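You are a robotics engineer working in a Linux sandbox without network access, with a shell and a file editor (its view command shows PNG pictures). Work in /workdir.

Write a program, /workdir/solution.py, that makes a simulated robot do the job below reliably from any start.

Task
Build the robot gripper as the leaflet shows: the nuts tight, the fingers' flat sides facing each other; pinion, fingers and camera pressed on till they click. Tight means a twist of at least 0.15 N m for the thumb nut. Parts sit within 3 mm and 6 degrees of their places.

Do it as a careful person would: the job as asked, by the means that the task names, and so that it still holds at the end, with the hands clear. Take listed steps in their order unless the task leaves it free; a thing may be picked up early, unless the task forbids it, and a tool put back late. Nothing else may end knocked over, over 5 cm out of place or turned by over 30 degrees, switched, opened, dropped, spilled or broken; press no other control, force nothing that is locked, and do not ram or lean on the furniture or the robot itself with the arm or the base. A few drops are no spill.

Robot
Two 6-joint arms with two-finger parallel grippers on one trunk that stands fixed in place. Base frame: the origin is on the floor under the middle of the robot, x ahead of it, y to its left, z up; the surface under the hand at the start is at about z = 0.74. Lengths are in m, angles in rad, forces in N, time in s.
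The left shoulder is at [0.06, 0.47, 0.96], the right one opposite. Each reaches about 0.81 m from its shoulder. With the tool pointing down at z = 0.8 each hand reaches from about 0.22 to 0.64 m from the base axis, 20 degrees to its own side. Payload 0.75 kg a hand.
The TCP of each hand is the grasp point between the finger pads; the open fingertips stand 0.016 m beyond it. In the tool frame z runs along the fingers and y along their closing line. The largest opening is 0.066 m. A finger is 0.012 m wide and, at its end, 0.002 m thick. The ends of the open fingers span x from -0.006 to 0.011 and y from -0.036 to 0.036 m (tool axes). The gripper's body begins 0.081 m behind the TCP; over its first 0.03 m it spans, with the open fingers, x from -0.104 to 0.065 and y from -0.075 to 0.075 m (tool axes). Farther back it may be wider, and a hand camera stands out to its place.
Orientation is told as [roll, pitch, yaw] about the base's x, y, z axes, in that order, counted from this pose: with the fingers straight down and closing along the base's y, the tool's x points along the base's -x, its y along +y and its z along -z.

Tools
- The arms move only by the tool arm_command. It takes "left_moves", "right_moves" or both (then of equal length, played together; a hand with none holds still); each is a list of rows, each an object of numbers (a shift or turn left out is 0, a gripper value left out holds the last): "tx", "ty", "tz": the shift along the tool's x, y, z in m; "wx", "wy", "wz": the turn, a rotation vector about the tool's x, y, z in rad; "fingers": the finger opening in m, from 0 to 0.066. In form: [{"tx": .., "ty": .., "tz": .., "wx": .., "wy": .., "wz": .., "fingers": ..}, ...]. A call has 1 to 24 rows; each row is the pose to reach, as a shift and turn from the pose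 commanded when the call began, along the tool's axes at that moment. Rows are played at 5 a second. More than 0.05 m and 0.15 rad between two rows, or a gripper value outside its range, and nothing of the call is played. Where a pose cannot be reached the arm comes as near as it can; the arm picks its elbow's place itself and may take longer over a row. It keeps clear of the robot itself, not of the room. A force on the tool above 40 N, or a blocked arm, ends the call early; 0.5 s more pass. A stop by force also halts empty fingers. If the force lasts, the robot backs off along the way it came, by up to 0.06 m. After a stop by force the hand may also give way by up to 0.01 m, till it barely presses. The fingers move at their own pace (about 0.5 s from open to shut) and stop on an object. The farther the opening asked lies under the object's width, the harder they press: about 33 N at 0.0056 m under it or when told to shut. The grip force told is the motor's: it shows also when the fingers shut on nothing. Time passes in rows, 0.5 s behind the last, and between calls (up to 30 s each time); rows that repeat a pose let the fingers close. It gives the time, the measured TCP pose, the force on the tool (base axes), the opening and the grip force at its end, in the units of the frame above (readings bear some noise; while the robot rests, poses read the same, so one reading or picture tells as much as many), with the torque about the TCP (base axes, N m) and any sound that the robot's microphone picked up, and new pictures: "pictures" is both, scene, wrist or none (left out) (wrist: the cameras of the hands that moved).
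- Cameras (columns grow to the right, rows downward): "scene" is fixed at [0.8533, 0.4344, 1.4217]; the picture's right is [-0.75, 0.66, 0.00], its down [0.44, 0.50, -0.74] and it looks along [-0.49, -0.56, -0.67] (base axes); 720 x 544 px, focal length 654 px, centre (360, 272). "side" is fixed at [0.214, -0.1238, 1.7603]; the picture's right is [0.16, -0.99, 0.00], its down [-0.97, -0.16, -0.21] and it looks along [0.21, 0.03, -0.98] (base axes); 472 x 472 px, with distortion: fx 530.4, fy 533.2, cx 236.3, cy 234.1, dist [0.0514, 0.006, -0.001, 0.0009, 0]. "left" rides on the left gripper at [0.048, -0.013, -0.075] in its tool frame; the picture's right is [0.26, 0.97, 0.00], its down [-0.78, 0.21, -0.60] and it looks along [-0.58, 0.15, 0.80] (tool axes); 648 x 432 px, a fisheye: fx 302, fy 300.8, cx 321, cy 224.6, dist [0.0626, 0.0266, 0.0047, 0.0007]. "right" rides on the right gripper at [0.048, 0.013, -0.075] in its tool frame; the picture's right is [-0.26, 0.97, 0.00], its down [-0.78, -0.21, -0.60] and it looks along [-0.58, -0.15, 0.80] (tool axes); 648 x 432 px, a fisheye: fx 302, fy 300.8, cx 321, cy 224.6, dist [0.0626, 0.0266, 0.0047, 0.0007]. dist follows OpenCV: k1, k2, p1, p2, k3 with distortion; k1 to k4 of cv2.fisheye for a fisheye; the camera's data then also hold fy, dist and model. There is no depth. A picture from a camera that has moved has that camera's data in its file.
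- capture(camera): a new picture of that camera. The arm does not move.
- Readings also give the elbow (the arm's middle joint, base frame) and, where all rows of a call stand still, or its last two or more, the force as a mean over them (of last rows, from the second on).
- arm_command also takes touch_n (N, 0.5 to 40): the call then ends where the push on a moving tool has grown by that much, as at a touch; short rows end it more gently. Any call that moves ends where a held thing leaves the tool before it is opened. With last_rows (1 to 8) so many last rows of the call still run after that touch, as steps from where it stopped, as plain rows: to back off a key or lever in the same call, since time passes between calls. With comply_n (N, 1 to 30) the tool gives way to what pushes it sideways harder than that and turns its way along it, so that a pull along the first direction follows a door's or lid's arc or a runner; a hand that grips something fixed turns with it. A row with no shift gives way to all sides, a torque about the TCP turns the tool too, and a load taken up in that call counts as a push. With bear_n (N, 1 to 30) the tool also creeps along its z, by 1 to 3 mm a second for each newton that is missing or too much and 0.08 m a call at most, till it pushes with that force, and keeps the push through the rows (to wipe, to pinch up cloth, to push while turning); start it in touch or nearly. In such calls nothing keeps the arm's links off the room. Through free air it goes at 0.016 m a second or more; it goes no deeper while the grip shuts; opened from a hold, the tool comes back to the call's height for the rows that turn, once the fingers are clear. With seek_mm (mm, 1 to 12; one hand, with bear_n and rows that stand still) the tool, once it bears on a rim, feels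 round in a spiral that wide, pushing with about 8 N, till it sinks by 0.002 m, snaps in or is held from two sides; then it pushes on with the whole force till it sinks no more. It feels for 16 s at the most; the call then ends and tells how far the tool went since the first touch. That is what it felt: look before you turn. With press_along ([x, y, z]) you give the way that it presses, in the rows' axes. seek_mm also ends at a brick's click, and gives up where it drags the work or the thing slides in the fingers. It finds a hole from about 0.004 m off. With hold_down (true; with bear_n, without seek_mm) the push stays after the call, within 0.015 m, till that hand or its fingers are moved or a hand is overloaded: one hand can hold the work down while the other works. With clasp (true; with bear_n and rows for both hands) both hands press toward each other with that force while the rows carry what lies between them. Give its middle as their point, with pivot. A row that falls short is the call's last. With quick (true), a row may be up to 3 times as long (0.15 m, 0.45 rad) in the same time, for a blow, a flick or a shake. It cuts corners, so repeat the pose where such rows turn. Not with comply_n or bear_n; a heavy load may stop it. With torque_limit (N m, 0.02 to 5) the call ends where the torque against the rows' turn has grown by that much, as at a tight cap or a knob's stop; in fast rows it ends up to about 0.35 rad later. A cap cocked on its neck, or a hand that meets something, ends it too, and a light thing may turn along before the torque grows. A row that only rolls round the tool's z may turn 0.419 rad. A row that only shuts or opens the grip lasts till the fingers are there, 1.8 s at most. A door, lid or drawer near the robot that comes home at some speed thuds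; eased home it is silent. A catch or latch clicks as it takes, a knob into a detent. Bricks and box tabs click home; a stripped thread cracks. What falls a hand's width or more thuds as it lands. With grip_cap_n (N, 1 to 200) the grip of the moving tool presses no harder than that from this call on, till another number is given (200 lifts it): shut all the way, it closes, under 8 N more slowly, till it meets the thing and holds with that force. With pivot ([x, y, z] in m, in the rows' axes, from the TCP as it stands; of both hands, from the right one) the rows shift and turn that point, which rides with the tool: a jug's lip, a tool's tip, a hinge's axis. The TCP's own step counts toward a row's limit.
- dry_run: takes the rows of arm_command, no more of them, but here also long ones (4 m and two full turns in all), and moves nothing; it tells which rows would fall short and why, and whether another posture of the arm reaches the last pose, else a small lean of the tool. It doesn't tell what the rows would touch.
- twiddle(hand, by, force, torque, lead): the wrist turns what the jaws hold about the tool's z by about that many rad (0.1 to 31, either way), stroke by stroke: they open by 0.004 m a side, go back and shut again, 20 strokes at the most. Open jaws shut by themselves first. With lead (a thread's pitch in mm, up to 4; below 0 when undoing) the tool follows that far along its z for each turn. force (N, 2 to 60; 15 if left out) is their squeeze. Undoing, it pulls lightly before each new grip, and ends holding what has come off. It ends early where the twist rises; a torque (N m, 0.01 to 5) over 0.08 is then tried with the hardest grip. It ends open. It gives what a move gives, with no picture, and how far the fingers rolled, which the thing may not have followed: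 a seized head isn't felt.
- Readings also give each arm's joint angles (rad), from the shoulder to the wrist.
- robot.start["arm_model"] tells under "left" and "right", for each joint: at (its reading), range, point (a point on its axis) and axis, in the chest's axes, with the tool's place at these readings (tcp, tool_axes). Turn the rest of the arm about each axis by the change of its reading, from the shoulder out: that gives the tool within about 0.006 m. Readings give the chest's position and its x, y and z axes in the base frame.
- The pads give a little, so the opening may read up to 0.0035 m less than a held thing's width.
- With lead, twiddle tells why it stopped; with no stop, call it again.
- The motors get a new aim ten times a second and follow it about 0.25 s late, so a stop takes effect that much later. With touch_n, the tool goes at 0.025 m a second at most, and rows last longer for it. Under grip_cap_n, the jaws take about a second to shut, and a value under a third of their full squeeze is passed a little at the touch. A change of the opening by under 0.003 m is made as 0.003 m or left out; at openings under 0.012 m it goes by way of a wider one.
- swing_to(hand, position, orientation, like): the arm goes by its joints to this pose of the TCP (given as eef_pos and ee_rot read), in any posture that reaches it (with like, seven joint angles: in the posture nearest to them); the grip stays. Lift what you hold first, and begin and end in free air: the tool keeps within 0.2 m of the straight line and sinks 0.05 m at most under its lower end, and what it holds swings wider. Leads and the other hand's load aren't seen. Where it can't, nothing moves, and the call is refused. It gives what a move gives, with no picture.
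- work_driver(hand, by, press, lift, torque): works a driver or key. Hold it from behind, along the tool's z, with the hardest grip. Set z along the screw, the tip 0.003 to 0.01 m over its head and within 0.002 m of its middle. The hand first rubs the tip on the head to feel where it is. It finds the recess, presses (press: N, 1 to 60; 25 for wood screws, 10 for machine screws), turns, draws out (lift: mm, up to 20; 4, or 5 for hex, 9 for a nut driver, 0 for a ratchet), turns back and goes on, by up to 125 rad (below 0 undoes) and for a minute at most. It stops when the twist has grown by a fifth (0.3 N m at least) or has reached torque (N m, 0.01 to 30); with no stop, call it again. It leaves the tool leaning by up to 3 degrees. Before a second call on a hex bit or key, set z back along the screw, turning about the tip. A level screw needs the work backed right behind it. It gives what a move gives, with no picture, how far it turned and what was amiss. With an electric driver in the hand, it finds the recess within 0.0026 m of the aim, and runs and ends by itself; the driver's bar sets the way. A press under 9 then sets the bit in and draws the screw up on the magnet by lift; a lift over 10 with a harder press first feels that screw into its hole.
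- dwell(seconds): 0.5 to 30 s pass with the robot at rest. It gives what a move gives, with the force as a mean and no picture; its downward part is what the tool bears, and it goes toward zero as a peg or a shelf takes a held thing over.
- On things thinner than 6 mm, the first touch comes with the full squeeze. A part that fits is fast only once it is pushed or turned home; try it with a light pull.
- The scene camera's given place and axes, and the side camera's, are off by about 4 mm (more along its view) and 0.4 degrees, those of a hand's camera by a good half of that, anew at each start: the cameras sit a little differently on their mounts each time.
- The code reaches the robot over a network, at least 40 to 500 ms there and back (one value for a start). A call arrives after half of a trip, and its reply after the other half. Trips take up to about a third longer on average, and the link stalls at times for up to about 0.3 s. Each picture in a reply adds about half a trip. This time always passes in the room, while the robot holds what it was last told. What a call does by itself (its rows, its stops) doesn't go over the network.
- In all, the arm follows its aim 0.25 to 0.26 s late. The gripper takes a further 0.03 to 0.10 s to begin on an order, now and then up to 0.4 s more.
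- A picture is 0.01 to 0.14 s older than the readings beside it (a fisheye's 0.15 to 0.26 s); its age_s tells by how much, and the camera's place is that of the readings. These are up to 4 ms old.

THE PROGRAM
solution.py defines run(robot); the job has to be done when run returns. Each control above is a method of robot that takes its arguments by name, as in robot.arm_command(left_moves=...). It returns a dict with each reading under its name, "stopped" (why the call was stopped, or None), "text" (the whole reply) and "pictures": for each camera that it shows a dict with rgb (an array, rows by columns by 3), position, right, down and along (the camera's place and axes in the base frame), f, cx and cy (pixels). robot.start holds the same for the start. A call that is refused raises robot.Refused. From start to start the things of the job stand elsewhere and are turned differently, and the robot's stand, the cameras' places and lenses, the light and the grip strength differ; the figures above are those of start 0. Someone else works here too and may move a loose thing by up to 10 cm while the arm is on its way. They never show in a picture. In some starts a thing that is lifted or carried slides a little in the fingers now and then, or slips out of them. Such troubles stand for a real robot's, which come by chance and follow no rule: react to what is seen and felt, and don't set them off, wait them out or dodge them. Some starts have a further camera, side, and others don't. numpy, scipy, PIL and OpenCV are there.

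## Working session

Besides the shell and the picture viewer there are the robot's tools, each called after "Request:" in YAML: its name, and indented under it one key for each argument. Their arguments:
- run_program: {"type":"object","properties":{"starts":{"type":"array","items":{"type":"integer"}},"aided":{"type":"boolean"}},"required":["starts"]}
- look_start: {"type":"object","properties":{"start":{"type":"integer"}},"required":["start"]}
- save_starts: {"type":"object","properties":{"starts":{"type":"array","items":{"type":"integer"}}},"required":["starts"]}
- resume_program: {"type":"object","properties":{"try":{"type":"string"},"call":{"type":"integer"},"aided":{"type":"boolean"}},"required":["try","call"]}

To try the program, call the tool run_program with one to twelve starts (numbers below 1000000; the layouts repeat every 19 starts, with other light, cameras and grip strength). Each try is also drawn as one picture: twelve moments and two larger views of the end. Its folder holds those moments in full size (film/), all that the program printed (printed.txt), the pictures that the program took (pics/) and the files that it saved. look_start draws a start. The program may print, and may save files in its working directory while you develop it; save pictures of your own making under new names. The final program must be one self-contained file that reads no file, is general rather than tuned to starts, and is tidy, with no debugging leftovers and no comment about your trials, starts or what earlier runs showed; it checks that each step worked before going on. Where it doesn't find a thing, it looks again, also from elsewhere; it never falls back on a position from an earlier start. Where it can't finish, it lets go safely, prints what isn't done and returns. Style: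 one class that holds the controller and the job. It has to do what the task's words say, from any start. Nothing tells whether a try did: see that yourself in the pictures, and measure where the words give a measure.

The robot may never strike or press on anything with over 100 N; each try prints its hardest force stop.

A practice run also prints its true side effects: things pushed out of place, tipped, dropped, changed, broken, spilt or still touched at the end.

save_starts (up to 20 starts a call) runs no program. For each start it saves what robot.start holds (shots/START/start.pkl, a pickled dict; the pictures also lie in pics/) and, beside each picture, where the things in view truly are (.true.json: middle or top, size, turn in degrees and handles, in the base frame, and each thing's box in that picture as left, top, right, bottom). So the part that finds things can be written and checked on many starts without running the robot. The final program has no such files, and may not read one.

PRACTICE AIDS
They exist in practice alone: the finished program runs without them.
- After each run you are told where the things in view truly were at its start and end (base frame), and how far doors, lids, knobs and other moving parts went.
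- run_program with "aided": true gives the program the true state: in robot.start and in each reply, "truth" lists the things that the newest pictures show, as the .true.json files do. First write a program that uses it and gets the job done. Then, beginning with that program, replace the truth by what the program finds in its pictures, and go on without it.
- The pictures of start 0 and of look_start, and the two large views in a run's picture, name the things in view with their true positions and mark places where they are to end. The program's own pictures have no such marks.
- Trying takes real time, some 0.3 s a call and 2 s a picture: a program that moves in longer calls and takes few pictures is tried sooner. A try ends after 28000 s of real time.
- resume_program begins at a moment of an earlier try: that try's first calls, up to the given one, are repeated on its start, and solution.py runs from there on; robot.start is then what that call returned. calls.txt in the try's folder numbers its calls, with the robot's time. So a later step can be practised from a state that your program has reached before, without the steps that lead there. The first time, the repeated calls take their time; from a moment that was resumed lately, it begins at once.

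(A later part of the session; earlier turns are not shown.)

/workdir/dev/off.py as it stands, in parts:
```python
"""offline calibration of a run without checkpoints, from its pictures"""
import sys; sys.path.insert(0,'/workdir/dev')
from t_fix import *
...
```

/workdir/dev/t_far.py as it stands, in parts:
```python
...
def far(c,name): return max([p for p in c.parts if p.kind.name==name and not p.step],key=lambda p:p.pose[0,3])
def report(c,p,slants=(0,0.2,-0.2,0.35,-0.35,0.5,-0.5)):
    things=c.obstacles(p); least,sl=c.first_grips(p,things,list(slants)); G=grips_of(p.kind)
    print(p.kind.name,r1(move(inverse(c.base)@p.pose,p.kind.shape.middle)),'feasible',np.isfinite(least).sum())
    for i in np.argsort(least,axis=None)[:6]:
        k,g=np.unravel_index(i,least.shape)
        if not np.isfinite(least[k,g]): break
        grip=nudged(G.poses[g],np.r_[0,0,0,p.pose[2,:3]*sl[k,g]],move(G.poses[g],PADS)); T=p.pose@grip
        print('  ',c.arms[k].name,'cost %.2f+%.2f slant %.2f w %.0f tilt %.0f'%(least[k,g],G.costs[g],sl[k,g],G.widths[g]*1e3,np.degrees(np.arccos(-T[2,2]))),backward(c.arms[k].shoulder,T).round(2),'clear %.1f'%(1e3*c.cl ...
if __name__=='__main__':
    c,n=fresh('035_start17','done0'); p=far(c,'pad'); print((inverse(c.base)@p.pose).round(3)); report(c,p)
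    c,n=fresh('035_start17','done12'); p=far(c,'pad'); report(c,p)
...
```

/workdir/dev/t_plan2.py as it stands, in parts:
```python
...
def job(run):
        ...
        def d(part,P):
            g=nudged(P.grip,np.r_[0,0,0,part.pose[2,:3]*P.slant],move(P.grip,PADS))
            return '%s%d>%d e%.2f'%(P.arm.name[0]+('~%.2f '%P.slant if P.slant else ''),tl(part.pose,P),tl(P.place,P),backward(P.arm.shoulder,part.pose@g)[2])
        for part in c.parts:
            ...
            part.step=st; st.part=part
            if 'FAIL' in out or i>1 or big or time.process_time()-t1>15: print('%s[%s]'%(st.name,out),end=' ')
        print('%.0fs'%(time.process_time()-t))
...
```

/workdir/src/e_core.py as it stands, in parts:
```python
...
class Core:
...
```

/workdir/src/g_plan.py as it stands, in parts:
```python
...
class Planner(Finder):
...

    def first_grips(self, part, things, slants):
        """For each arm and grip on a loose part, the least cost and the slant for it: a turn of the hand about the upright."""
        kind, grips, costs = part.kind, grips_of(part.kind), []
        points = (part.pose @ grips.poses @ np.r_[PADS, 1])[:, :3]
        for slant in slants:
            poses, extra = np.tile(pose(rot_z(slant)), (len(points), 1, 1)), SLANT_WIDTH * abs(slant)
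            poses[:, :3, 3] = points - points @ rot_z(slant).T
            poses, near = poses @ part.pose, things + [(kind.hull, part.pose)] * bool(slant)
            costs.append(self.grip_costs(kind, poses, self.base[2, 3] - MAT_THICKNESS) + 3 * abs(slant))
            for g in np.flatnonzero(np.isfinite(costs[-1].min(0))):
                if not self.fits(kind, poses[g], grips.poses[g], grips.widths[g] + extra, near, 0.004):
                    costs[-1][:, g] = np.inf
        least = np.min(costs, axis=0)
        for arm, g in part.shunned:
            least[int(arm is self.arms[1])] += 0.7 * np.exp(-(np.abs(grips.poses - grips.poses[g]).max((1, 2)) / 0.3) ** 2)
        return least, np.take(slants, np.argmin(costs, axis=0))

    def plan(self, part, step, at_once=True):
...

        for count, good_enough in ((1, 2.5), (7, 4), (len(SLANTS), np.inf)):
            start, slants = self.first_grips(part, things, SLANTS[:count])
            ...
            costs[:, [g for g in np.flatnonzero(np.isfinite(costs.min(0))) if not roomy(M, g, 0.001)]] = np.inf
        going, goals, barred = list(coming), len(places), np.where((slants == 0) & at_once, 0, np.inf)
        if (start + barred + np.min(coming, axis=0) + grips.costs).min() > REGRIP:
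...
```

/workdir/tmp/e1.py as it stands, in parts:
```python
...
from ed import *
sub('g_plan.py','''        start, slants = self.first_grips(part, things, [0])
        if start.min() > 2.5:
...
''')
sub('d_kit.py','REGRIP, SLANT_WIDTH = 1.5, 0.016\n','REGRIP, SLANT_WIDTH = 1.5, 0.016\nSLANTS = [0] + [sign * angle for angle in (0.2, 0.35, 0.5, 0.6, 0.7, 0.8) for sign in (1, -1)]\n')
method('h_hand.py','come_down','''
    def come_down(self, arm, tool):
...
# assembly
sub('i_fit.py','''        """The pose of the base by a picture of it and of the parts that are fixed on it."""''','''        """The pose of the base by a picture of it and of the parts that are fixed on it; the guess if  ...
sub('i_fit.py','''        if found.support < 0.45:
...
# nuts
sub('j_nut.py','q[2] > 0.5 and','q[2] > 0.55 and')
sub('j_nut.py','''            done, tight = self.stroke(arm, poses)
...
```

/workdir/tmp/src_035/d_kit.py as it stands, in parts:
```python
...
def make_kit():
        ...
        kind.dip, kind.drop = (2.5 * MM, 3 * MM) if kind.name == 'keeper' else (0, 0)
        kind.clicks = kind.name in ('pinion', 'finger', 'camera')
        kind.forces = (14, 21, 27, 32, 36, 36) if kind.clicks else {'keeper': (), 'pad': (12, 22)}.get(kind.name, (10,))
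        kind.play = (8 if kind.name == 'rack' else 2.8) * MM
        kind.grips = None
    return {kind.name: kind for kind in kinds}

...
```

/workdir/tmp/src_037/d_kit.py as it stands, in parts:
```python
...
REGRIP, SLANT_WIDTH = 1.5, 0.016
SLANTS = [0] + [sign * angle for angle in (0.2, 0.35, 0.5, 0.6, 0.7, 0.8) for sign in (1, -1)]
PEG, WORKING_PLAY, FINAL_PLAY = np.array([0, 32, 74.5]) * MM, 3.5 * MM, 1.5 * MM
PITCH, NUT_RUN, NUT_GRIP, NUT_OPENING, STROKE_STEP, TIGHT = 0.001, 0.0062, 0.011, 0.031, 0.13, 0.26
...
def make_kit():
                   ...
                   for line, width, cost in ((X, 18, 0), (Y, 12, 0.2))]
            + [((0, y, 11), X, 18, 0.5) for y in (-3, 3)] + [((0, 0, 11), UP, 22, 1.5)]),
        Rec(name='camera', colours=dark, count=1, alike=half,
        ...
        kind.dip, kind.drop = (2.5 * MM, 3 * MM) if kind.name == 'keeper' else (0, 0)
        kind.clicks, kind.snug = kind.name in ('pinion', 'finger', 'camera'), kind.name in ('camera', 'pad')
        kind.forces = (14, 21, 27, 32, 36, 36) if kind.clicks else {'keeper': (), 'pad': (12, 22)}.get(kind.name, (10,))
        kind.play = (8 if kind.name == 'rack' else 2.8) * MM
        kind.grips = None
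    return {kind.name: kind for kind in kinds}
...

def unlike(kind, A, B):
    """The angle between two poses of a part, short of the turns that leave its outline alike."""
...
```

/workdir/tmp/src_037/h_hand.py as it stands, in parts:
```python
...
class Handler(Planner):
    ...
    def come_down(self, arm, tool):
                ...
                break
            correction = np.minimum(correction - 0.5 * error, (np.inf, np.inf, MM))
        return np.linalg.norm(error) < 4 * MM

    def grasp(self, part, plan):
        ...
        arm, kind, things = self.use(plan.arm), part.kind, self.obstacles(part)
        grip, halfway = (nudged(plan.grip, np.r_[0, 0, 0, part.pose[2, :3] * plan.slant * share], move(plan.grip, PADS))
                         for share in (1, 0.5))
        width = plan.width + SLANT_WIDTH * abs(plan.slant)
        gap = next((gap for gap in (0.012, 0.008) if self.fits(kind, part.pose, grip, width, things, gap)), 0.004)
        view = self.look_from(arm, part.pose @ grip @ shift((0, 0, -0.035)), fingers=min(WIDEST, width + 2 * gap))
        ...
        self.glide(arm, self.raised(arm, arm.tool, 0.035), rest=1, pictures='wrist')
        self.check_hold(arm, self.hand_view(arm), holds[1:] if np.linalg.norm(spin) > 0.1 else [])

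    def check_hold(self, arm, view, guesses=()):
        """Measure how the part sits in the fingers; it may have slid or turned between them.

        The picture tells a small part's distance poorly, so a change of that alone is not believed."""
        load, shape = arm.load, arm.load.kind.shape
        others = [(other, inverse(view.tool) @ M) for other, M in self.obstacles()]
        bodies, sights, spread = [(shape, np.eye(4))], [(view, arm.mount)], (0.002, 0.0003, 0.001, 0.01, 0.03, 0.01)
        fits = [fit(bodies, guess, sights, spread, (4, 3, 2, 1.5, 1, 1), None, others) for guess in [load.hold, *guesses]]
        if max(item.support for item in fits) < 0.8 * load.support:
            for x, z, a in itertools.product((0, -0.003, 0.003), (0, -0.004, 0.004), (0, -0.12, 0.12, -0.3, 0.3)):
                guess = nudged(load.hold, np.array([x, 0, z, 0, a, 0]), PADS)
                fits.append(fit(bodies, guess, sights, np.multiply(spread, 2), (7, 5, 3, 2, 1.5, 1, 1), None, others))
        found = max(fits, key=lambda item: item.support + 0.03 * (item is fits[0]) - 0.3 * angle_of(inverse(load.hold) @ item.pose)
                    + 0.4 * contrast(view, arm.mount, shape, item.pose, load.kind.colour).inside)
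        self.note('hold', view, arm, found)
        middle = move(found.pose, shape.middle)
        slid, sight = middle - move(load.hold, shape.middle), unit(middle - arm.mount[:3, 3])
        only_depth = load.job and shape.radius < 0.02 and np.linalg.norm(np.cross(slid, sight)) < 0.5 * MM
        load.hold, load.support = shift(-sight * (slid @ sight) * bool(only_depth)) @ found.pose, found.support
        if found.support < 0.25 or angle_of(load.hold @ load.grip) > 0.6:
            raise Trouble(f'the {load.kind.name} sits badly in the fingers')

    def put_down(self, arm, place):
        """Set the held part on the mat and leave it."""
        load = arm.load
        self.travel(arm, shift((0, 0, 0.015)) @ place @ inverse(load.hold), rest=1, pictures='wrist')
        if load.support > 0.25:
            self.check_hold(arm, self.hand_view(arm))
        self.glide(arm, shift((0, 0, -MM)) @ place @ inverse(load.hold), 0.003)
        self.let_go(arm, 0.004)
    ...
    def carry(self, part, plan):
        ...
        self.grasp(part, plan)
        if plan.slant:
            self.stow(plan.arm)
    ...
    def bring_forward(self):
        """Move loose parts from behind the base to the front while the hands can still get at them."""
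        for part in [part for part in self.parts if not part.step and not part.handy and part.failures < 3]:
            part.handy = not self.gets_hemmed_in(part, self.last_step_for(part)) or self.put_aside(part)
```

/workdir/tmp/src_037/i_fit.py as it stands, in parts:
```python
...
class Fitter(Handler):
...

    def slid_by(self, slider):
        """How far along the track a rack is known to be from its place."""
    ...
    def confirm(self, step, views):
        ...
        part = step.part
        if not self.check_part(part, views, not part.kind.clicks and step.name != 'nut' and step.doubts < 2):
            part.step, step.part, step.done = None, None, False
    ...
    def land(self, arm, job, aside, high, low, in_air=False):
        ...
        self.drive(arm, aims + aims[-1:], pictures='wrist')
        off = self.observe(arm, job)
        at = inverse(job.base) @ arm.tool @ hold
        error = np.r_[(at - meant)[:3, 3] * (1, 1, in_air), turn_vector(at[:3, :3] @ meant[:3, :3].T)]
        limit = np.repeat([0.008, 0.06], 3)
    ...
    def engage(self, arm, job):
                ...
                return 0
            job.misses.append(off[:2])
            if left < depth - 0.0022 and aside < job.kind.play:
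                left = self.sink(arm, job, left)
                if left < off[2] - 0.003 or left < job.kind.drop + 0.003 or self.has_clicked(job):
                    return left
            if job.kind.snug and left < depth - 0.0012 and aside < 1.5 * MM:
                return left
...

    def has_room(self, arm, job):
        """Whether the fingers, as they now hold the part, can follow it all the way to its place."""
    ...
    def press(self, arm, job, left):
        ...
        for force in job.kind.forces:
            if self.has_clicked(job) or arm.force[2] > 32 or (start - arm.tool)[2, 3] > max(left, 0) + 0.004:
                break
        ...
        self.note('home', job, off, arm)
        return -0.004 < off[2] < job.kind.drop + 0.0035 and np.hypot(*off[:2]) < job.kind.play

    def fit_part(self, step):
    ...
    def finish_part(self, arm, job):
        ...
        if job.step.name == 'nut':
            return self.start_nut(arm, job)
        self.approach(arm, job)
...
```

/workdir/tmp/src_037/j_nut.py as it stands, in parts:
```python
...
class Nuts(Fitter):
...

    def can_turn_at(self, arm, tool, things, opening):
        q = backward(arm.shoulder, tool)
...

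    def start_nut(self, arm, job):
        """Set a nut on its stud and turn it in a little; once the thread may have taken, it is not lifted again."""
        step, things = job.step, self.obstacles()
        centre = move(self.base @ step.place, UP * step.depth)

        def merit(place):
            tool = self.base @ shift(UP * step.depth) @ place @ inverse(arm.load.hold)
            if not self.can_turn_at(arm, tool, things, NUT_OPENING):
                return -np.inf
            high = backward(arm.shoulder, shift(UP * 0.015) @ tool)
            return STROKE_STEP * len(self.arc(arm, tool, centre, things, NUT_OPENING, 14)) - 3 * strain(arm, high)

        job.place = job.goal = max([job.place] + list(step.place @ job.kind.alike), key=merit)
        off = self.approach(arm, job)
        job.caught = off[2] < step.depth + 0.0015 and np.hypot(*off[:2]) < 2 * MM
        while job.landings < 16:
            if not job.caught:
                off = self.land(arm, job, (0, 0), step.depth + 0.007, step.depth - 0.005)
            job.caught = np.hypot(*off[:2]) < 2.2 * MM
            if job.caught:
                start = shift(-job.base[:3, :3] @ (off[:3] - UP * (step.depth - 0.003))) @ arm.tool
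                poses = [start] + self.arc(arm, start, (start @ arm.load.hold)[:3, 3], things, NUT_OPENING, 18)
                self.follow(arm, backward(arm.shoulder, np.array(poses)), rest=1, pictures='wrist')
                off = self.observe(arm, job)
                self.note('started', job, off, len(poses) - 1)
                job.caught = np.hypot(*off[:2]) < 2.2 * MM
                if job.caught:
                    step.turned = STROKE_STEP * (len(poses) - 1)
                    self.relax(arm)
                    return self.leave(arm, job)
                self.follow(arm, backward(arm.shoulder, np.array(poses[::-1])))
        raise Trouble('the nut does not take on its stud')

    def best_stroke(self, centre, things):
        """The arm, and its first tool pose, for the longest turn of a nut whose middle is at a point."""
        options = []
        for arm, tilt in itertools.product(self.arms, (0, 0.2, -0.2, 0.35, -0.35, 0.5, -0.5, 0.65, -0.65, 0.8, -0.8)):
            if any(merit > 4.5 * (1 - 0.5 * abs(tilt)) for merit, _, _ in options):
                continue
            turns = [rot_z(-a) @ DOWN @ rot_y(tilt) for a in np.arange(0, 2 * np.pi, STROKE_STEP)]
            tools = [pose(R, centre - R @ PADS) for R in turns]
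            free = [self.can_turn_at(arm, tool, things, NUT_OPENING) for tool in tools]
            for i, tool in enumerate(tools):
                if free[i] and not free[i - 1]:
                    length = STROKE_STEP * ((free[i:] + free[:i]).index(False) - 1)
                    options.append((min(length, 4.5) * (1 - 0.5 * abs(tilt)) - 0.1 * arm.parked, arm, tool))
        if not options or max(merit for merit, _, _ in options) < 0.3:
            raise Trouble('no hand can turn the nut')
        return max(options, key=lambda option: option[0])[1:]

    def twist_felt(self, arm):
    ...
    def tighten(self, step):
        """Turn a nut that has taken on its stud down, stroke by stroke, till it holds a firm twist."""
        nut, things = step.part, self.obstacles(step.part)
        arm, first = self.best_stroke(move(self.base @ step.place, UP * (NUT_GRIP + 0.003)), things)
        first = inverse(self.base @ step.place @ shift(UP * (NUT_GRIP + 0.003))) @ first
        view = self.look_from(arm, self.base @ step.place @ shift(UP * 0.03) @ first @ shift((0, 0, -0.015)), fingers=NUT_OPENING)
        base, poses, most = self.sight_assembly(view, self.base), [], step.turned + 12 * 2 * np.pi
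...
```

```bash
cd /workdir; cat > /tmp/e2.py <<'EOF'
import sys; sys.path.insert(0,'/workdir/dev')
from ed import *
# ---- slants with rolls, higher holds on a lying pad
sub('d_kit.py',"SLANTS = [0] + [sign * angle for angle in (0.2, 0.35, 0.5, 0.6, 0.7, 0.8) for sign in (1, -1)]",
"""SLANTS = np.array([(angle, roll) for roll in (0, 0.15, -0.15)
                   for angle in (0, 0.2, -0.2, 0.35, -0.35, 0.5, -0.5, 0.6, -0.6, 0.7, -0.7, 0.8, -0.8)])""")
sub('d_kit.py',"""            + [((0, y, 11), X, 18, 0.5) for y in (-3, 3)] + [((0, 0, 11), UP, 22, 1.5)]),""",
"""            + [((0, y, 11), X, 18, cost) for y, cost in ((-3, 0.5), (3, 0.5), (-5, 1), (5, 1))] + [((0, 0, 11), UP, 22, 1.5)]),""")
sub('d_kit.py',"""def unlike(kind, A, B):""",'''def slanted(tools, slant):
    """Tool poses turned about their finger pads: by a slant's first angle about the upright, by its second about their x."""
    at_pads = tools @ pose(rot_x(slant[1]), PADS)
    at_pads[..., :3, :3] = rot_z(slant[0]) @ at_pads[..., :3, :3]
    return at_pads @ shift(-PADS)


def unlike(kind, A, B):''')
method('g_plan.py','first_grips','''    def first_grips(self, part, things, slants):
        """For each arm and grip on a loose part, the least cost and the slant of the hand that gives it."""
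        kind, grips, costs = part.kind, grips_of(part.kind), []
        for slant in slants:
            poses, askew = slanted(part.pose @ grips.poses, slant) @ inverse(grips.poses), np.abs(slant).sum()
            near = things + [(kind.hull, part.pose)] * bool(askew)
            costs.append(self.grip_costs(kind, poses, self.base[2, 3] - MAT_THICKNESS) + 3 * askew)
            for g in np.flatnonzero(np.isfinite(costs[-1].min(0))):
                if not self.fits(kind, poses[g], grips.poses[g], grips.widths[g] + SLANT_WIDTH * askew, near, 0.004):
                    costs[-1][:, g] = np.inf
        least = np.min(costs, axis=0)
        for arm, g in part.shunned:
            least[int(arm is self.arms[1])] += 0.7 * np.exp(-(np.abs(grips.poses - grips.poses[g]).max((1, 2)) / 0.3) ** 2)
        return least, slants[np.argmin(costs, axis=0)]
''')
sub('g_plan.py',"np.where((slants == 0) & at_once, 0, np.inf)","np.where(~slants.any(-1) & at_once, 0, np.inf)")
sub('g_plan.py',"""        going, goals, barred =""","""        if kind.name == 'nut':
            coming = list(np.max([np.roll(coming, turn_steps, 0) for turn_steps in range(4)], axis=0))
        going, goals, barred =""")
sub('h_hand.py',"""        grip, halfway = (nudged(plan.grip, np.r_[0, 0, 0, part.pose[2, :3] * plan.slant * share], move(plan.grip, PADS))
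                         for share in (1, 0.5))
        width = plan.width + SLANT_WIDTH * abs(plan.slant)
""","""        grip, halfway = (inverse(part.pose) @ slanted(part.pose @ plan.grip, plan.slant * share) for share in (1, 0.5))
        width = plan.width + SLANT_WIDTH * np.abs(plan.slant).sum()
""")
sub('h_hand.py',"if plan.slant:","if plan.slant.any():")
# ---- come_down
sub('h_hand.py',"""            correction = np.minimum(correction - 0.5 * error, (np.inf, np.inf, MM))
""","""            correction = np.minimum(correction - 0.5 * error, (np.inf, np.inf, MM))
            correction += tool[2, :3] * max(0, -MM - tool[2, :3] @ correction)
""")
sub('h_hand.py',"not part.handy and part.failures < 3]","not part.handy and part.failures < 6]")
# ---- hold check
method('h_hand.py','check_hold','''    def check_hold(self, arm, view, guesses=()):
        """Measure how the part sits in the fingers; it may have slid or turned between them, and a nut may be upside down.

        The picture tells a small part's distance poorly, so a change of that alone is not believed."""
        load, kind, shape = arm.load, arm.load.kind, arm.load.kind.shape
        others = [(other, inverse(view.tool) @ M) for other, M in self.obstacles()]
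        bodies, sights, spread = [(shape, np.eye(4))], [(view, arm.mount)], (0.002, 0.0003, 0.001, 0.01, 0.03, 0.01)
        fits = [fit(bodies, guess, sights, spread, (4, 3, 2, 1.5, 1, 1), None, others) for guess in [load.hold, *guesses]]
        if max(item.support for item in fits) < 0.8 * load.support:
            for x, z, a in itertools.product((0, -0.003, 0.003), (0, -0.004, 0.004), (0, -0.12, 0.12, -0.3, 0.3)):
                guess = nudged(load.hold, np.array([x, 0, z, 0, a, 0]), PADS)
                fits.append(fit(bodies, guess, sights, np.multiply(spread, 2), (7, 5, 3, 2, 1.5, 1, 1), None, others))
        found = max(fits, key=lambda item: item.support + 0.03 * (item is fits[0]) - 0.3 * angle_of(inverse(load.hold) @ item.pose)
                    + 0.4 * contrast(view, arm.mount, shape, item.pose, kind.colour).inside)
        if kind.name == 'nut':
            for z in np.arange(-6, 7, 2) * MM + shape.high[2]:
                other = fit(bodies, found.pose @ pose(rot_x(np.pi), UP * z), sights, spread, (4, 3, 2, 1.5, 1, 1), None, others)
                if other.support > max(0.6, found.support + 0.12):
                    found = other
                    break
        self.note('hold', view, arm, found)
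        middle = move(found.pose, shape.middle)
        slid, sight = middle - move(load.hold, shape.middle), unit(middle - arm.mount[:3, 3])
        unsure = 1.2 * MM if kind.name == 'pad' else 0.5 * MM * bool(load.job and shape.radius < 0.02)
        only_depth = np.linalg.norm(np.cross(slid, sight)) < unsure
        load.hold, load.support = shift(-sight * (slid @ sight) * only_depth) @ found.pose, found.support
        if found.support < 0.25 or angle_of(load.hold @ load.grip) > 0.6:
            raise Trouble(f'the {kind.name} sits badly in the fingers')
''')
# ---- pad
sub('d_kit.py',"""        kind.clicks, kind.snug = kind.name in ('pinion', 'finger', 'camera'), kind.name in ('camera', 'pad')
        kind.forces = (14, 21, 27, 32, 36, 36) if kind.clicks else {'keeper': (), 'pad': (12, 22)}.get(kind.name, (10,))
        kind.play = (8 if kind.name == 'rack' else 2.8) * MM
""","""        kind.clicks = kind.name in ('pinion', 'finger', 'camera')
        kind.forces = (14, 21, 27, 32, 36, 36) if kind.clicks else {'keeper': (), 'pad': (12, 22, 22)}.get(kind.name, (10,))
        kind.play = {'rack': 8, 'pad': 4.5}.get(kind.name, 2.8) * MM
        kind.snug = {'camera': 1.5, 'pad': 4.5}.get(kind.name, 0) * MM
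""")
sub('i_fit.py',"""            job.misses.append(off[:2])
""","""            job.misses.append(off[:2])
            if job.step.name == 'pad' and left > depth + 0.002:
                self.learn_from_rim(arm, job, left)
""")
sub('i_fit.py',"if job.kind.snug and left < depth - 0.0012 and aside < 1.5 * MM:","if left < depth - 0.0012 and aside < job.kind.snug:")
sub('i_fit.py',"""    def has_room(self, arm, job):""",'''    def learn_from_rim(self, arm, job, height):
        """A part that stands on the rim of its place is at the rim's height; put its distance from the camera right by that."""
        sight = unit(move(arm.load.hold, job.kind.shape.middle) - arm.mount[:3, 3])
        excess = np.clip(height - job.step.depth + 0.5 * MM, -0.005, 0.005)
        arm.load.hold = shift(sight * excess / max(0.6, -arm.tool[2, :3] @ sight)) @ arm.load.hold
        job.misses = []

    def has_room(self, arm, job):''')
sub('i_fit.py',"""(start - arm.tool)[2, 3] > max(left, 0) + 0.004:""","""(start - arm.tool)[2, 3] > max(left, 0) + 0.004 + job.kind.snug:""")
sub('i_fit.py',"""        return -0.004 < off[2] < job.kind.drop + 0.0035 and np.hypot(*off[:2]) < job.kind.play
""","""        if job.kind.snug and off[2] > job.step.depth / 2:
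            self.learn_from_rim(arm, job, off[2])
            return False
        return np.hypot(*off[:2]) < job.kind.play and (job.kind.snug or -0.004 < off[2] < job.kind.drop + 0.0035)
""")
sub('i_fit.py',"not part.kind.clicks and step.name != 'nut' and step.doubts < 2","not part.kind.clicks and step.name not in ('nut', 'pad') and step.doubts < 2")
# ---- base that has been pushed
sub('i_fit.py',"""    def slid_by(self, slider):""",'''    def keep_up_with(self, seen):
        """Take the base to be where it is seen, if that shows that the mat has been pushed aside."""
        way = (seen - self.base)[:3, 3] * (1, 1, 0)
        if np.linalg.norm(way) > 3 * MM:
            self.base = pose(rot_z(np.arctan2(seen[1, 0], seen[0, 0])), self.base[:3, 3] + way)
            self.note('log', 'REBASE', way * 1e3)
            for step in self.steps:
                if step.part:
                    step.part.pose = self.base @ step.part.place

    def slid_by(self, slider):''')
sub('i_fit.py',"""        self.observe(arm, job)
        if not np.isfinite""","""        self.observe(arm, job)
        self.keep_up_with(job.base)
        if not np.isfinite""")
# ---- nut arcs
method('j_nut.py','arc','''    def arc(self, tool, centre, steps):
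        """Tool poses on a clockwise turn about an upright axis."""
        return [nudged(tool, np.r_[0, 0, 0, -UP * STROKE_STEP * k], centre) for k in range(steps + 1)]

    def free_steps(self, arm, tools, things):
        """How many steps a hand that holds a nut can make through some poses; -1 if it cannot even begin."""
        return next((k for k, tool in enumerate(tools) if not self.can_turn_at(arm, tool, things)), len(tools)) - 1
''')
method('j_nut.py','can_turn_at','''    def can_turn_at(self, arm, tool, things):
        q = backward(arm.shoulder, tool)
        return np.isfinite(strain(arm, q)) and q[2] > 0.55 and self.clearance(arm, tool, NUT_OPENING, things, False) > MM
''')
method('j_nut.py','start_nut','''    def start_nut(self, arm, job):
        """Set a nut on its stud and turn it in a little; once the thread may have taken, it is not lifted again."""
        step, things, options = job.step, self.obstacles(), []
        for place in [job.place, *step.place @ job.kind.alike]:
            on_stud = self.base @ shift(UP * step.depth) @ place
            tool = on_stud @ inverse(arm.load.hold)
            steps = self.free_steps(arm, self.arc(tool, on_stud[:3, 3], 16), things)
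            high = strain(arm, backward(arm.shoulder, shift(UP * 0.015) @ tool))
            options.append((STROKE_STEP * steps - 3 * high if steps >= 0 else -np.inf, max(steps, 0), place))
        _, steps, job.place = max(options, key=lambda option: option[0])
        job.goal = job.place
        off = self.approach(arm, job)
        job.caught = off[2] < step.depth + 0.0015 and np.hypot(*off[:2]) < 2 * MM
        while job.landings < 16:
            if not job.caught:
                off = self.land(arm, job, (0, 0), step.depth + 0.007, step.depth - 0.005)
            job.caught = np.hypot(*off[:2]) < 2.2 * MM
            if job.caught:
                start = shift(-job.base[:3, :3] @ (off[:3] - UP * (step.depth - 0.003))) @ arm.tool
                path = backward(arm.shoulder, np.array(self.arc(start, (start @ arm.load.hold)[:3, 3], steps)))
                self.follow(arm, path, rest=1, pictures='wrist')
                off = self.observe(arm, job)
                self.note('started', job, off, steps)
                job.caught = np.hypot(*off[:2]) < 2.2 * MM
                if job.caught:
                    step.turned = STROKE_STEP * steps
                    self.relax(arm)
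                    return self.leave(arm, job)
                self.follow(arm, path[::-1])
        raise Trouble('the nut does not take on its stud')
''')
method('j_nut.py','best_stroke','''    def best_stroke(self, centre, things):
        """The arm, its first tool pose and the number of steps for the longest turn of a nut whose middle is at a point."""
        options = []
        for arm, tilt in itertools.product(self.arms, (0, 0.2, -0.2, 0.35, -0.35, 0.5, -0.5, 0.65, -0.65, 0.8, -0.8)):
            if any(option[0] > 4.5 * (1 - 0.5 * abs(tilt)) for option in options):
                continue
            turns = [rot_z(-a) @ DOWN @ rot_y(tilt) for a in np.arange(0, 2 * np.pi, STROKE_STEP)]
            tools = [pose(R, centre - R @ PADS) for R in turns]
            free = [self.can_turn_at(arm, tool, things) for tool in tools]
            for i, tool in enumerate(tools):
                if free[i] and not free[i - 1]:
                    steps = min((free[i:] + free[:i]).index(False) - 1, 40)
                    options.append((min(STROKE_STEP * steps, 4.5) * (1 - 0.5 * abs(tilt)) - 0.1 * arm.parked, arm, tool, steps))
        if not options or max(option[0] for option in options) < 0.3:
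            raise Trouble('no hand can turn the nut')
        return max(options, key=lambda option: option[0])[1:]
''')
sub('j_nut.py',"""        nut, things = step.part, self.obstacles(step.part)
        arm, first = self.best_stroke(move(self.base @ step.place, UP * (NUT_GRIP + 0.003)), things)
        first = inverse(self.base @ step.place @ shift(UP * (NUT_GRIP + 0.003))) @ first
""","""        nut, seat = step.part, self.base @ step.place @ shift(UP * NUT_GRIP)
        arm, first, steps = self.best_stroke(seat[:3, 3], self.obstacles(nut))
        first = inverse(seat) @ first
""")
sub('j_nut.py',"poses = [seat @ first] + self.arc(arm, seat @ first, seat[:3, 3], things, NUT_OPENING, 40)","poses = self.arc(seat @ first, seat[:3, 3], steps)")
sub('j_nut.py',"""        base = shift(move(base, step.place[:3, 3])""","""        self.keep_up_with(base)
        base = shift(move(base, step.place[:3, 3])""")
EOF
python /tmp/e2.py; sed -n 95,125p src/j_nut.py
```

```text
            done, tight = self.stroke(arm, poses, step.turned / (2 * np.pi))
            step.turned += STROKE_STEP * done
            self.set_place(nut, UP * max(0, NUT_RUN - 0.9 * PITCH * step.turned / (2 * np.pi)))
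            self.note('stroke', step, arm, done, len(poses), tight)
            self.relax(arm)
            self.work_fingers(arm, NUT_OPENING)
            if tight:
                self.glide(arm, arm.tool @ shift((0, 0, -0.035)), rest=1, pictures='wrist')
                return self.check_nut(step, self.hand_view(arm))
            poses = poses[:round(done) + 1]
        raise Trouble('the nut does not get tight')

    def check_nut(self, step, view):
        """A nut that takes a firm twist is tight only if it has come down on the keeper."""
        known = step.part.place[2, 3] - step.part.goal[2, 3]
        self.set_place(step.part, np.zeros(3))
        if not self.check_part(step.part, [view]) and (known > 2 * MM or step.doubts < 2):
            step.doubts += 1
            self.set_place(step.part, UP * max(known, 2 * MM))
            raise Trouble('the nut has not come down')

    def stroke(self, arm, poses, turns):
        """Turn a gripped nut, which has had so many turns, through some tool poses; gives the steps made and whether it is tight.

        Where the twist rises the hand creeps on and feels it; near the thread's end some of the way is kept for that."""
        path = backward(arm.shoulder, shift(-UP * 0.003) @ np.array(poses))
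        path = np.array([np.interp(np.arange(5 * len(path) - 4) / 5, np.arange(len(path)), angles) for angles in path.T]).T
        near_end = (turns + len(poses) * STROKE_STEP / (2 * np.pi)) * PITCH > NUT_RUN - 0.8 * MM and len(poses) > 6
        needed = max(0.15, TIGHT - 0.05 * max(0, turns - NUT_RUN / PITCH - 0.5))
        done, end = 0, len(path) - 1 - 15 * near_end
        while done + 5 <= end:
```

```bash
cd /workdir; python - <<'EOF'
s=open('dev/t_plan2.py').read()
s=s.replace("g=nudged(P.grip,np.r_[0,0,0,part.pose[2,:3]*P.slant],move(P.grip,PADS))","g=inverse(part.pose)@slanted(part.pose@P.grip,P.slant)").replace("('~%.2f '%P.slant if P.slant else '')","('~%s '%P.slant if P.slant.any() else '')")
s=s.replace("if 'FAIL' in out or i>1 or big","if 'FAIL' in out or i>1 or big or ('nuts' in sys.argv and st.name=='nut')")
open('dev/t_plan2.py','w').write(s)
s=open('dev/t_far.py').read()
s=s.replace("slants=(0,0.2,-0.2,0.35,-0.35,0.5,-0.5)","slants=SLANTS[:7]").replace("list(slants)","slants").replace("grip=nudged(G.poses[g],np.r_[0,0,0,p.pose[2,:3]*sl[k,g]],move(G.poses[g],PADS)); T=p.pose@grip","T=slanted(p.pose@G.poses[g],sl[k,g])").replace("slant %.2f","slant %s").replace("abs(sl[k,g])","abs(sl[k,g]).sum()")
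open('dev/t_far.py','w').write(s)
EOF
cat > /tmp/t9.py <<'EOF'
import sys; sys.path.insert(0,'/workdir/dev')
from off import *
from t_far import report,fresh,far
c=offline('038_start55',(0.463,0,0.75))
c.parts=[Rec(kind=c.kit[k],pose=M,step=None,shunned=[],failures=0,handy=False) for k,M in pickle.load(open('/workdir/tmp/parts55.pkl','rb'))]
p=max([p for p in c.parts if p.kind.name=='pad'],key=lambda p:p.pose[0,3])
c.parts=[q for q in c.parts if q is p or np.linalg.norm((q.pose-p.pose)[:3,3])>0.2]
t=time.time(); report(c,p,SLANTS); print(time.time()-t); P=c.plan(p,c.last_step_for(p),False); print(P and (P.slant,P.width),time.time()-t)
for run in ('035_start17','037_start36'):
    c,n=fresh(run,'ready'); p=far(c,'pad'); c.parts=[q for q in c.parts if q is p or np.linalg.norm((q.pose-p.pose)[:3,3])>0.2]
    M=p.pose.copy(); print((inverse(c.base)@M).round(3))
    for d in (0,0.002,-0.002): p.pose=shift((d,0,0))@M; report(c,p,SLANTS)
c=offline('038_start48',(0.514,0.05,0.75))
c.parts=[Rec(kind=c.kit[k],pose=M,step=None,shunned=[],failures=0,handy=False) for k,M in pickle.load(open('/workdir/tmp/parts48.pkl','rb'))]
p=min([p for p in c.parts if p.kind.name=='nut'],key=lambda p:abs(p.pose[1,3]-0.012)+abs(p.pose[0,3]-0.618))
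t=time.time(); report(c,p,SLANTS); P=c.plan(p,c.last_step_for(p),False); print(P and (P.slant,P.width,P.rest.round(2)),time.time()-t)
EOF
python /tmp/t9.py
```

```text
pad [134.9 -23.3  -4.2] feasible 1
   right cost 2.19+1.00 slant [ 0.2  -0.15] w 18 tilt 31 [ 0.71 -0.18  0.45 -0.08  0.76  0.4 ] clear 2.2 tip z -5.5
0.8594675064086914
(array([ 0.2 , -0.15]), np.float64(0.018000000000000002)) 3.4713122844696045
[[-0.07  0.    1.    0.12]
 [ 1.   -0.    0.07 -0.02]
 [ 0.    1.   -0.   -0.  ]
 [ 0.    0.    0.    1.  ]]
pad [133.5 -23.7  -3.5] feasible 1
   right cost 1.84+1.00 slant [ 0.2  -0.15] w 18 tilt 31 [ 0.71 -0.2   0.48 -0.11  0.75  0.46] clear 2.8 tip z -4.9
pad [135.5 -23.7  -3.5] feasible 2
   right cost 2.05+1.00 slant [ 0.2  -0.15] w 18 tilt 31 [ 0.71 -0.19  0.46 -0.11  0.76  0.46] clear 2.8 tip z -4.9
   right cost 3.31+1.00 slant [ 0.5  -0.15] w 18 tilt 46 [ 0.67 -0.32  0.87  0.35  0.25 -0.27] clear 1.0 tip z -5.3
pad [131.5 -23.7  -3.5] feasible 1
   right cost 1.67+1.00 slant [ 0.2  -0.15] w 18 tilt 31 [ 0.72 -0.21  0.51 -0.11  0.74  0.47] clear 2.3 tip z -4.9
[[-0.09 -0.    1.    0.12]
 [ 1.   -0.01  0.09 -0.02]
 [ 0.    1.    0.   -0.  ]
 [ 0.    0.    0.    1.  ]]
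pad [132.1 -22.8  -4.1] feasible 1
   right cost 1.68+1.00 slant [ 0.2  -0.15] w 18 tilt 31 [ 0.71 -0.2   0.5  -0.1   0.73  0.44] clear 2.2 tip z -5.4
pad [134.1 -22.8  -4.1] feasible 2
   right cost 1.85+1.00 slant [ 0.2  -0.15] w 18 tilt 31 [ 0.71 -0.19  0.48 -0.09  0.74  0.43] clear 2.2 tip z -5.4
   right cost 2.44+1.00 slant [ 0.5  -0.15] w 18 tilt 39 [ 0.66 -0.28  0.71  0.24  0.49 -0.16] clear 1.0 tip z -5.7
pad [130.1 -22.8  -4.1] feasible 0
nut [105.2 -38.6   8. ] feasible 18
   left cost 0.78+0.40 slant [0. 0.] w 22 tilt 45 [-0.73 -0.2   0.55  0.33  0.47 -0.45] clear 4.9 tip z 7.2
   left cost 0.79+0.00 slant [0. 0.] w 22 tilt 45 [-0.73 -0.19  0.55  0.33  0.46 -0.45] clear 3.2 tip z 3.2
   left cost 1.27+0.40 slant [0.   0.15] w 22 tilt 45 [-0.74 -0.2   0.55  0.43  0.48 -0.73] clear 4.6 tip z 7.1
   left cost 1.29+0.00 slant [0.   0.15] w 22 tilt 45 [-0.74 -0.19  0.55  0.44  0.47 -0.74] clear 1.4 tip z 3.1
   left cost 1.91+0.40 slant [0.35 0.  ] w 22 tilt 45 [-0.75 -0.18  0.51  0.45  0.53 -0.63] clear 4.7 tip z 7.2
   left cost 1.95+0.40 slant [-0.2   0.15] w 22 tilt 46 [-0.76 -0.18  0.51  0.51  0.53 -0.85] clear 1.8 tip z 7.1
(array([0., 0.]), np.float64(0.021500000000000002), array([[ 0.5 , -0.87,  0.  ,  0.41],
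       [ 0.87,  0.5 ,  0.  ,  0.24],
       [ 0.  ,  0.  ,  1.  ,  0.75],
       [ 0.  ,  0.  ,  0.  ,  1.  ]])) 6.736436605453491
```

```bash
cd /workdir; cat > /tmp/e3.py <<'EOF'
import sys; sys.path.insert(0,'/workdir/dev')
from ed import *
s=open('/workdir/src/d_kit.py').read(); a=s.index('SLANTS = '); b=s.index('PEG, WORKING')
s=s[:a]+"""SLANTS = np.array([(angle, roll, pitch) for roll in (0, 0.1, -0.1, 0.2, -0.2) for pitch in (0, 0.065)
                   for angle in (0, 0.2, -0.2, 0.35, -0.35, 0.5, -0.5, 0.6, -0.6, 0.7, -0.7, 0.8, -0.8)])
"""+s[b:]
open('/workdir/src/d_kit.py','w').write(s)
method('d_kit.py','slanted','''def slanted(tools, slant):
    """Tool poses turned about their finger pads by a slant: angles about the upright and about their own x and y."""
    at_pads = tools @ pose(rot_x(slant[1]) @ rot_y(slant[2]), PADS)
    at_pads[..., :3, :3] = rot_z(slant[0]) @ at_pads[..., :3, :3]
    return at_pads @ shift(-PADS)
''',indent='')
sub('g_plan.py',"np.abs(slant).sum()","np.linalg.norm(slant)")
sub('h_hand.py',"np.abs(plan.slant).sum()","np.linalg.norm(plan.slant)")
sub('g_plan.py',"((1, 2.5), (7, 4), (len(SLANTS), np.inf))","((1, 2.5), (7, 4), (13, 5), (len(SLANTS), np.inf))")
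EOF
python /tmp/e3.py; sed -i 's/abs(sl\[k,g\]).sum()/np.linalg.norm(sl[k,g])/' dev/t_far.py; python /tmp/t9.py | cut -c1-140
```

```text
pad [134.9 -23.3  -4.2] feasible 2
   right cost 1.60+1.00 slant [ 0.2 -0.2  0. ] w 18 tilt 32 [ 0.69 -0.2   0.49  0.    0.72  0.32] clear 1.5 tip z -5.5
   right cost 1.95+1.00 slant [ 0.5  -0.1   0.07] w 18 tilt 34 [ 0.67 -0.23  0.57  0.11  0.64 -0.04] clear 1.1 tip z -5.7
1.9432387351989746
(array([ 0.2, -0.2,  0. ]), np.float64(0.018000000000000002)) 5.580960750579834
[[-0.07  0.    1.    0.12]
 [ 1.   -0.    0.07 -0.02]
 [ 0.    1.   -0.   -0.  ]
 [ 0.    0.    0.    1.  ]]
pad [133.5 -23.7  -3.5] feasible 4
   right cost 1.39+1.00 slant [ 0.2 -0.2  0. ] w 18 tilt 32 [ 0.7  -0.22  0.53 -0.03  0.7   0.39] clear 2.2 tip z -4.8
   right cost 1.90+1.00 slant [ 0.5  -0.1   0.07] w 18 tilt 34 [ 0.68 -0.25  0.61  0.07  0.62  0.03] clear 1.2 tip z -5.0
   right cost 2.05+0.50 slant [ 0.35 -0.1   0.  ] w 18 tilt 30 [ 0.7  -0.19  0.46 -0.06  0.76  0.29] clear 1.5 tip z -6.9
   right cost 2.32+1.00 slant [0.5 0.2 0. ] w 18 tilt 39 [ 0.65 -0.29  0.75  0.35  0.48  2.89] clear 1.4 tip z -4.8
pad [135.5 -23.7  -3.5] feasible 3
   right cost 1.49+1.00 slant [ 0.2 -0.2  0. ] w 18 tilt 32 [ 0.7  -0.21  0.51 -0.03  0.71  0.39] clear 2.2 tip z -4.8
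   right cost 1.92+1.00 slant [ 0.5  -0.1   0.07] w 18 tilt 34 [ 0.68 -0.24  0.59  0.07  0.63  0.03] clear 2.0 tip z -5.0
   right cost 2.33+0.50 slant [ 0.35 -0.1   0.  ] w 18 tilt 30 [ 0.7  -0.17  0.44 -0.06  0.78  0.29] clear 1.5 tip z -6.9
pad [131.5 -23.7  -3.5] feasible 2
   right cost 1.33+1.00 slant [ 0.2 -0.2  0. ] w 18 tilt 32 [ 0.7  -0.23  0.55 -0.03  0.69  0.4 ] clear 2.2 tip z -4.8
   right cost 2.63+1.00 slant [0.5  0.2  0.07] w 18 tilt 42 [ 0.65 -0.32  0.84  0.45  0.35  2.79] clear 1.0 tip z -4.8
[[-0.09 -0.    1.    0.12]
 [ 1.   -0.01  0.09 -0.02]
 [ 0.    1.    0.   -0.  ]
 [ 0.    0.    0.    1.  ]]
pad [132.1 -22.8  -4.1] feasible 1
   right cost 1.34+1.00 slant [ 0.2 -0.2  0. ] w 18 tilt 32 [ 0.7  -0.22  0.55 -0.01  0.68  0.36] clear 1.6 tip z -5.4
pad [134.1 -22.8  -4.1] feasible 4
   right cost 1.41+1.00 slant [ 0.2 -0.2  0. ] w 18 tilt 32 [ 0.69 -0.21  0.53 -0.01  0.69  0.36] clear 1.6 tip z -5.4
   right cost 2.09+1.00 slant [ 0.5  -0.2   0.07] w 18 tilt 36 [ 0.64 -0.23  0.59  0.3   0.63 -0.21] clear 1.0 tip z -5.5
   right cost 2.28+1.00 slant [0.5 0.2 0. ] w 18 tilt 39 [ 0.64 -0.28  0.74  0.38  0.48  2.84] clear 1.4 tip z -5.3
   right cost 2.43+1.00 slant [ 0.5  -0.2   0.07] w 18 tilt 43 [ 0.64 -0.3   0.79  0.46  0.39 -0.4 ] clear 1.1 tip z -5.8
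pad [130.1 -22.8  -4.1] feasible 0
nut [105.2 -38.6   8. ] feasible 35
   left cost 0.78+0.40 slant [0. 0. 0.] w 22 tilt 45 [-0.73 -0.2   0.55  0.33  0.47 -0.45] clear 4.9 tip z 7.2
   left cost 0.79+0.00 slant [0. 0. 0.] w 22 tilt 45 [-0.73 -0.19  0.55  0.33  0.46 -0.45] clear 3.2 tip z 3.2
   left cost 1.31+0.40 slant [0.   0.   0.07] w 22 tilt 49 [-0.73 -0.23  0.65  0.48  0.35 -0.6 ] clear 4.9 tip z 7.2
   left cost 1.41+0.40 slant [ 0.   -0.2   0.07] w 22 tilt 42 [-0.72 -0.19  0.53  0.23  0.51  2.58] clear 3.5 tip z 8.1
   left cost 1.41+0.40 slant [-0.2  0.   0. ] w 22 tilt 45 [-0.75 -0.19  0.52  0.42  0.51 -0.58] clear 4.4 tip z 7.2
   left cost 1.53+0.00 slant [-0.2  0.1  0. ] w 22 tilt 45 [-0.71 -0.2   0.58  0.19  0.42 -0.36] clear 1.6 tip z 3.1
(array([0., 0., 0.]), np.float64(0.021500000000000002), array([[ 0.5 , -0.87,  0.  ,  0.41],
       [ 0.87,  0.5 ,  0.  ,  0.24],
       [ 0.  ,  0.  ,  1.  ,  0.75],
       [ 0.  ,  0.  ,  0.  ,  1.  ]])) 14.31499719619751
```

```bash
cd /workdir; cat > /tmp/e4.py <<'EOF'
import sys; sys.path.insert(0,'/workdir/dev')
from ed import *
sub('g_plan.py',"def first_grips(self, part, things, slants):","def first_grips(self, part, things, slants, gap):")
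sub('g_plan.py',"SLANT_WIDTH * askew, near, 0.004):","SLANT_WIDTH * askew, near, gap):")
sub('g_plan.py',"""        for count, good_enough in ((1, 2.5), (7, 4), (13, 5), (len(SLANTS), np.inf)):
            start, slants = self.first_grips(part, things, SLANTS[:count])
""","""        for count, gap, good_enough in ((1, 0.004, 2.5), (7, 0.004, 4), (13, 0.004, 5), (None, 0.004, 5), (None, 0.002, np.inf)):
            start, slants = self.first_grips(part, things, SLANTS[:count], gap)
""")
sub('h_hand.py',"for gap in (0.012, 0.008) if self.fits(kind, part.pose, grip, width, things, gap)), 0.004)","for gap in (0.012, 0.008, 0.0039) if self.fits(kind, part.pose, grip, width, things, gap)), 0.002)")
EOF
python /tmp/e4.py; sed -i 's/def report(c,p,slants=SLANTS\[:7\]):/def report(c,p,slants=SLANTS[:7],gap=0.004):/; s/c.first_grips(p,things,slants)/c.first_grips(p,things,slants,gap)/; s/G.widths\[g\]+0.008+/G.widths[g]+2*gap+/; s/axis=None)\[:6\]/axis=None)[:3]/' dev/t_far.py; sed -i 's/report(c,p,SLANTS)/report(c,p,SLANTS,0.002)/; s/for d in (0,0.002,-0.002)/for d in (0.004,0,-0.002,-0.004,-0.006)/' /tmp/t9.py;  python /tmp/t9.py | cut -c1-140
```

```text
pad [134.9 -23.3  -4.2] feasible 5
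   right cost 1.60+1.00 slant [ 0.2 -0.2  0. ] w 18 tilt 32 [ 0.69 -0.2   0.49  0.    0.72  0.32] clear 1.9 tip z -5.5
   right cost 1.95+1.00 slant [ 0.5  -0.1   0.07] w 18 tilt 34 [ 0.67 -0.23  0.57  0.11  0.64 -0.04] clear 1.6 tip z -5.7
   right cost 1.95+0.50 slant [ 0.5  -0.1   0.07] w 18 tilt 34 [ 0.67 -0.22  0.57  0.11  0.63 -0.04] clear 0.9 tip z -7.7
1.5001606941223145
(array([ 0.2, -0.2,  0. ]), np.float64(0.018000000000000002)) 4.6851487159729
[[-0.07  0.    1.    0.12]
 [ 1.   -0.    0.07 -0.02]
 [ 0.    1.   -0.   -0.  ]
 [ 0.    0.    0.    1.  ]]
pad [137.5 -23.7  -3.5] feasible 5
   right cost 1.64+1.00 slant [ 0.2 -0.2  0. ] w 18 tilt 32 [ 0.69 -0.2   0.49 -0.03  0.72  0.38] clear 2.5 tip z -4.8
   right cost 1.95+1.00 slant [ 0.5  -0.1   0.07] w 18 tilt 34 [ 0.68 -0.23  0.57  0.07  0.64  0.02] clear 1.3 tip z -5.0
   right cost 1.95+0.50 slant [ 0.5  -0.1   0.07] w 18 tilt 34 [ 0.68 -0.22  0.57  0.07  0.63  0.02] clear 0.5 tip z -7.0
pad [133.5 -23.7  -3.5] feasible 8
   right cost 1.39+1.00 slant [ 0.2 -0.2  0. ] w 18 tilt 32 [ 0.7  -0.22  0.53 -0.03  0.7   0.39] clear 2.5 tip z -4.8
   right cost 1.90+1.00 slant [ 0.5  -0.1   0.07] w 18 tilt 34 [ 0.68 -0.25  0.61  0.07  0.62  0.03] clear 1.4 tip z -5.0
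   right cost 2.05+0.50 slant [ 0.35 -0.1   0.  ] w 18 tilt 30 [ 0.7  -0.19  0.46 -0.06  0.76  0.29] clear 1.7 tip z -6.9
pad [131.5 -23.7  -3.5] feasible 4
   right cost 1.33+1.00 slant [ 0.2 -0.2  0. ] w 18 tilt 32 [ 0.7  -0.23  0.55 -0.03  0.69  0.4 ] clear 2.3 tip z -4.8
   right cost 2.05+1.00 slant [ 0.5  -0.2   0.07] w 18 tilt 35 [ 0.65 -0.25  0.62  0.28  0.62 -0.18] clear 1.2 tip z -5.0
   right cost 2.33+1.00 slant [0.5 0.2 0. ] w 18 tilt 39 [ 0.65 -0.3   0.76  0.35  0.47  2.89] clear 1.1 tip z -4.8
pad [129.5 -23.7  -3.5] feasible 1
   right cost 2.47+1.00 slant [ 0.2  -0.2   0.07] w 18 tilt 28 [ 0.69 -0.17  0.42  0.01  0.83  0.36] clear 2.7 tip z -4.7
pad [127.5 -23.7  -3.5] feasible 1
   right cost 2.12+1.00 slant [ 0.2  -0.2   0.07] w 18 tilt 28 [ 0.7  -0.19  0.44  0.01  0.82  0.36] clear 1.8 tip z -4.7
[[-0.09 -0.    1.    0.12]
 [ 1.   -0.01  0.09 -0.02]
 [ 0.    1.    0.   -0.  ]
 [ 0.    0.    0.    1.  ]]
pad [136.1 -22.8  -4.1] feasible 6
   right cost 1.52+1.00 slant [ 0.2 -0.2  0. ] w 18 tilt 32 [ 0.69 -0.2   0.51 -0.01  0.7   0.35] clear 1.9 tip z -5.4
   right cost 1.94+1.00 slant [ 0.5  -0.1   0.07] w 18 tilt 34 [ 0.67 -0.23  0.58  0.1   0.62 -0.01] clear 2.2 tip z -5.6
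   right cost 1.94+0.50 slant [ 0.5  -0.1   0.07] w 18 tilt 34 [ 0.67 -0.23  0.58  0.1   0.62 -0.01] clear 1.0 tip z -7.6
pad [132.1 -22.8  -4.1] feasible 4
   right cost 1.34+1.00 slant [ 0.2 -0.2  0. ] w 18 tilt 32 [ 0.7  -0.22  0.55 -0.01  0.68  0.36] clear 1.9 tip z -5.4
   right cost 2.07+1.00 slant [ 0.5  -0.2   0.07] w 18 tilt 36 [ 0.64 -0.24  0.61  0.3   0.62 -0.22] clear 0.7 tip z -5.5
   right cost 2.29+1.00 slant [0.5 0.2 0. ] w 18 tilt 39 [ 0.64 -0.29  0.75  0.38  0.47  2.84] clear 0.9 tip z -5.3
pad [130.1 -22.8  -4.1] feasible 0
pad [128.1 -22.8  -4.1] feasible 1
   right cost 2.19+1.00 slant [ 0.2  -0.2   0.07] w 18 tilt 29 [ 0.69 -0.18  0.44  0.02  0.81  0.33] clear 1.3 tip z -5.2
pad [126.1 -22.8  -4.1] feasible 0
nut [105.2 -38.6   8. ] feasible 44
   left cost 0.78+0.40 slant [0. 0. 0.] w 22 tilt 45 [-0.73 -0.2   0.55  0.33  0.47 -0.45] clear 4.9 tip z 7.2
   left cost 0.79+0.00 slant [0. 0. 0.] w 22 tilt 45 [-0.73 -0.19  0.55  0.33  0.46 -0.45] clear 3.2 tip z 3.2
   left cost 1.31+0.40 slant [0.   0.   0.07] w 22 tilt 49 [-0.73 -0.23  0.65  0.48  0.35 -0.6 ] clear 4.9 tip z 7.2
(array([0., 0., 0.]), np.float64(0.021500000000000002), array([[ 0.5 , -0.87,  0.  ,  0.41],
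       [ 0.87,  0.5 ,  0.  ,  0.24],
       [ 0.  ,  0.  ,  1.  ,  0.75],
       [ 0.  ,  0.  ,  0.  ,  1.  ]])) 15.04898977279663
```

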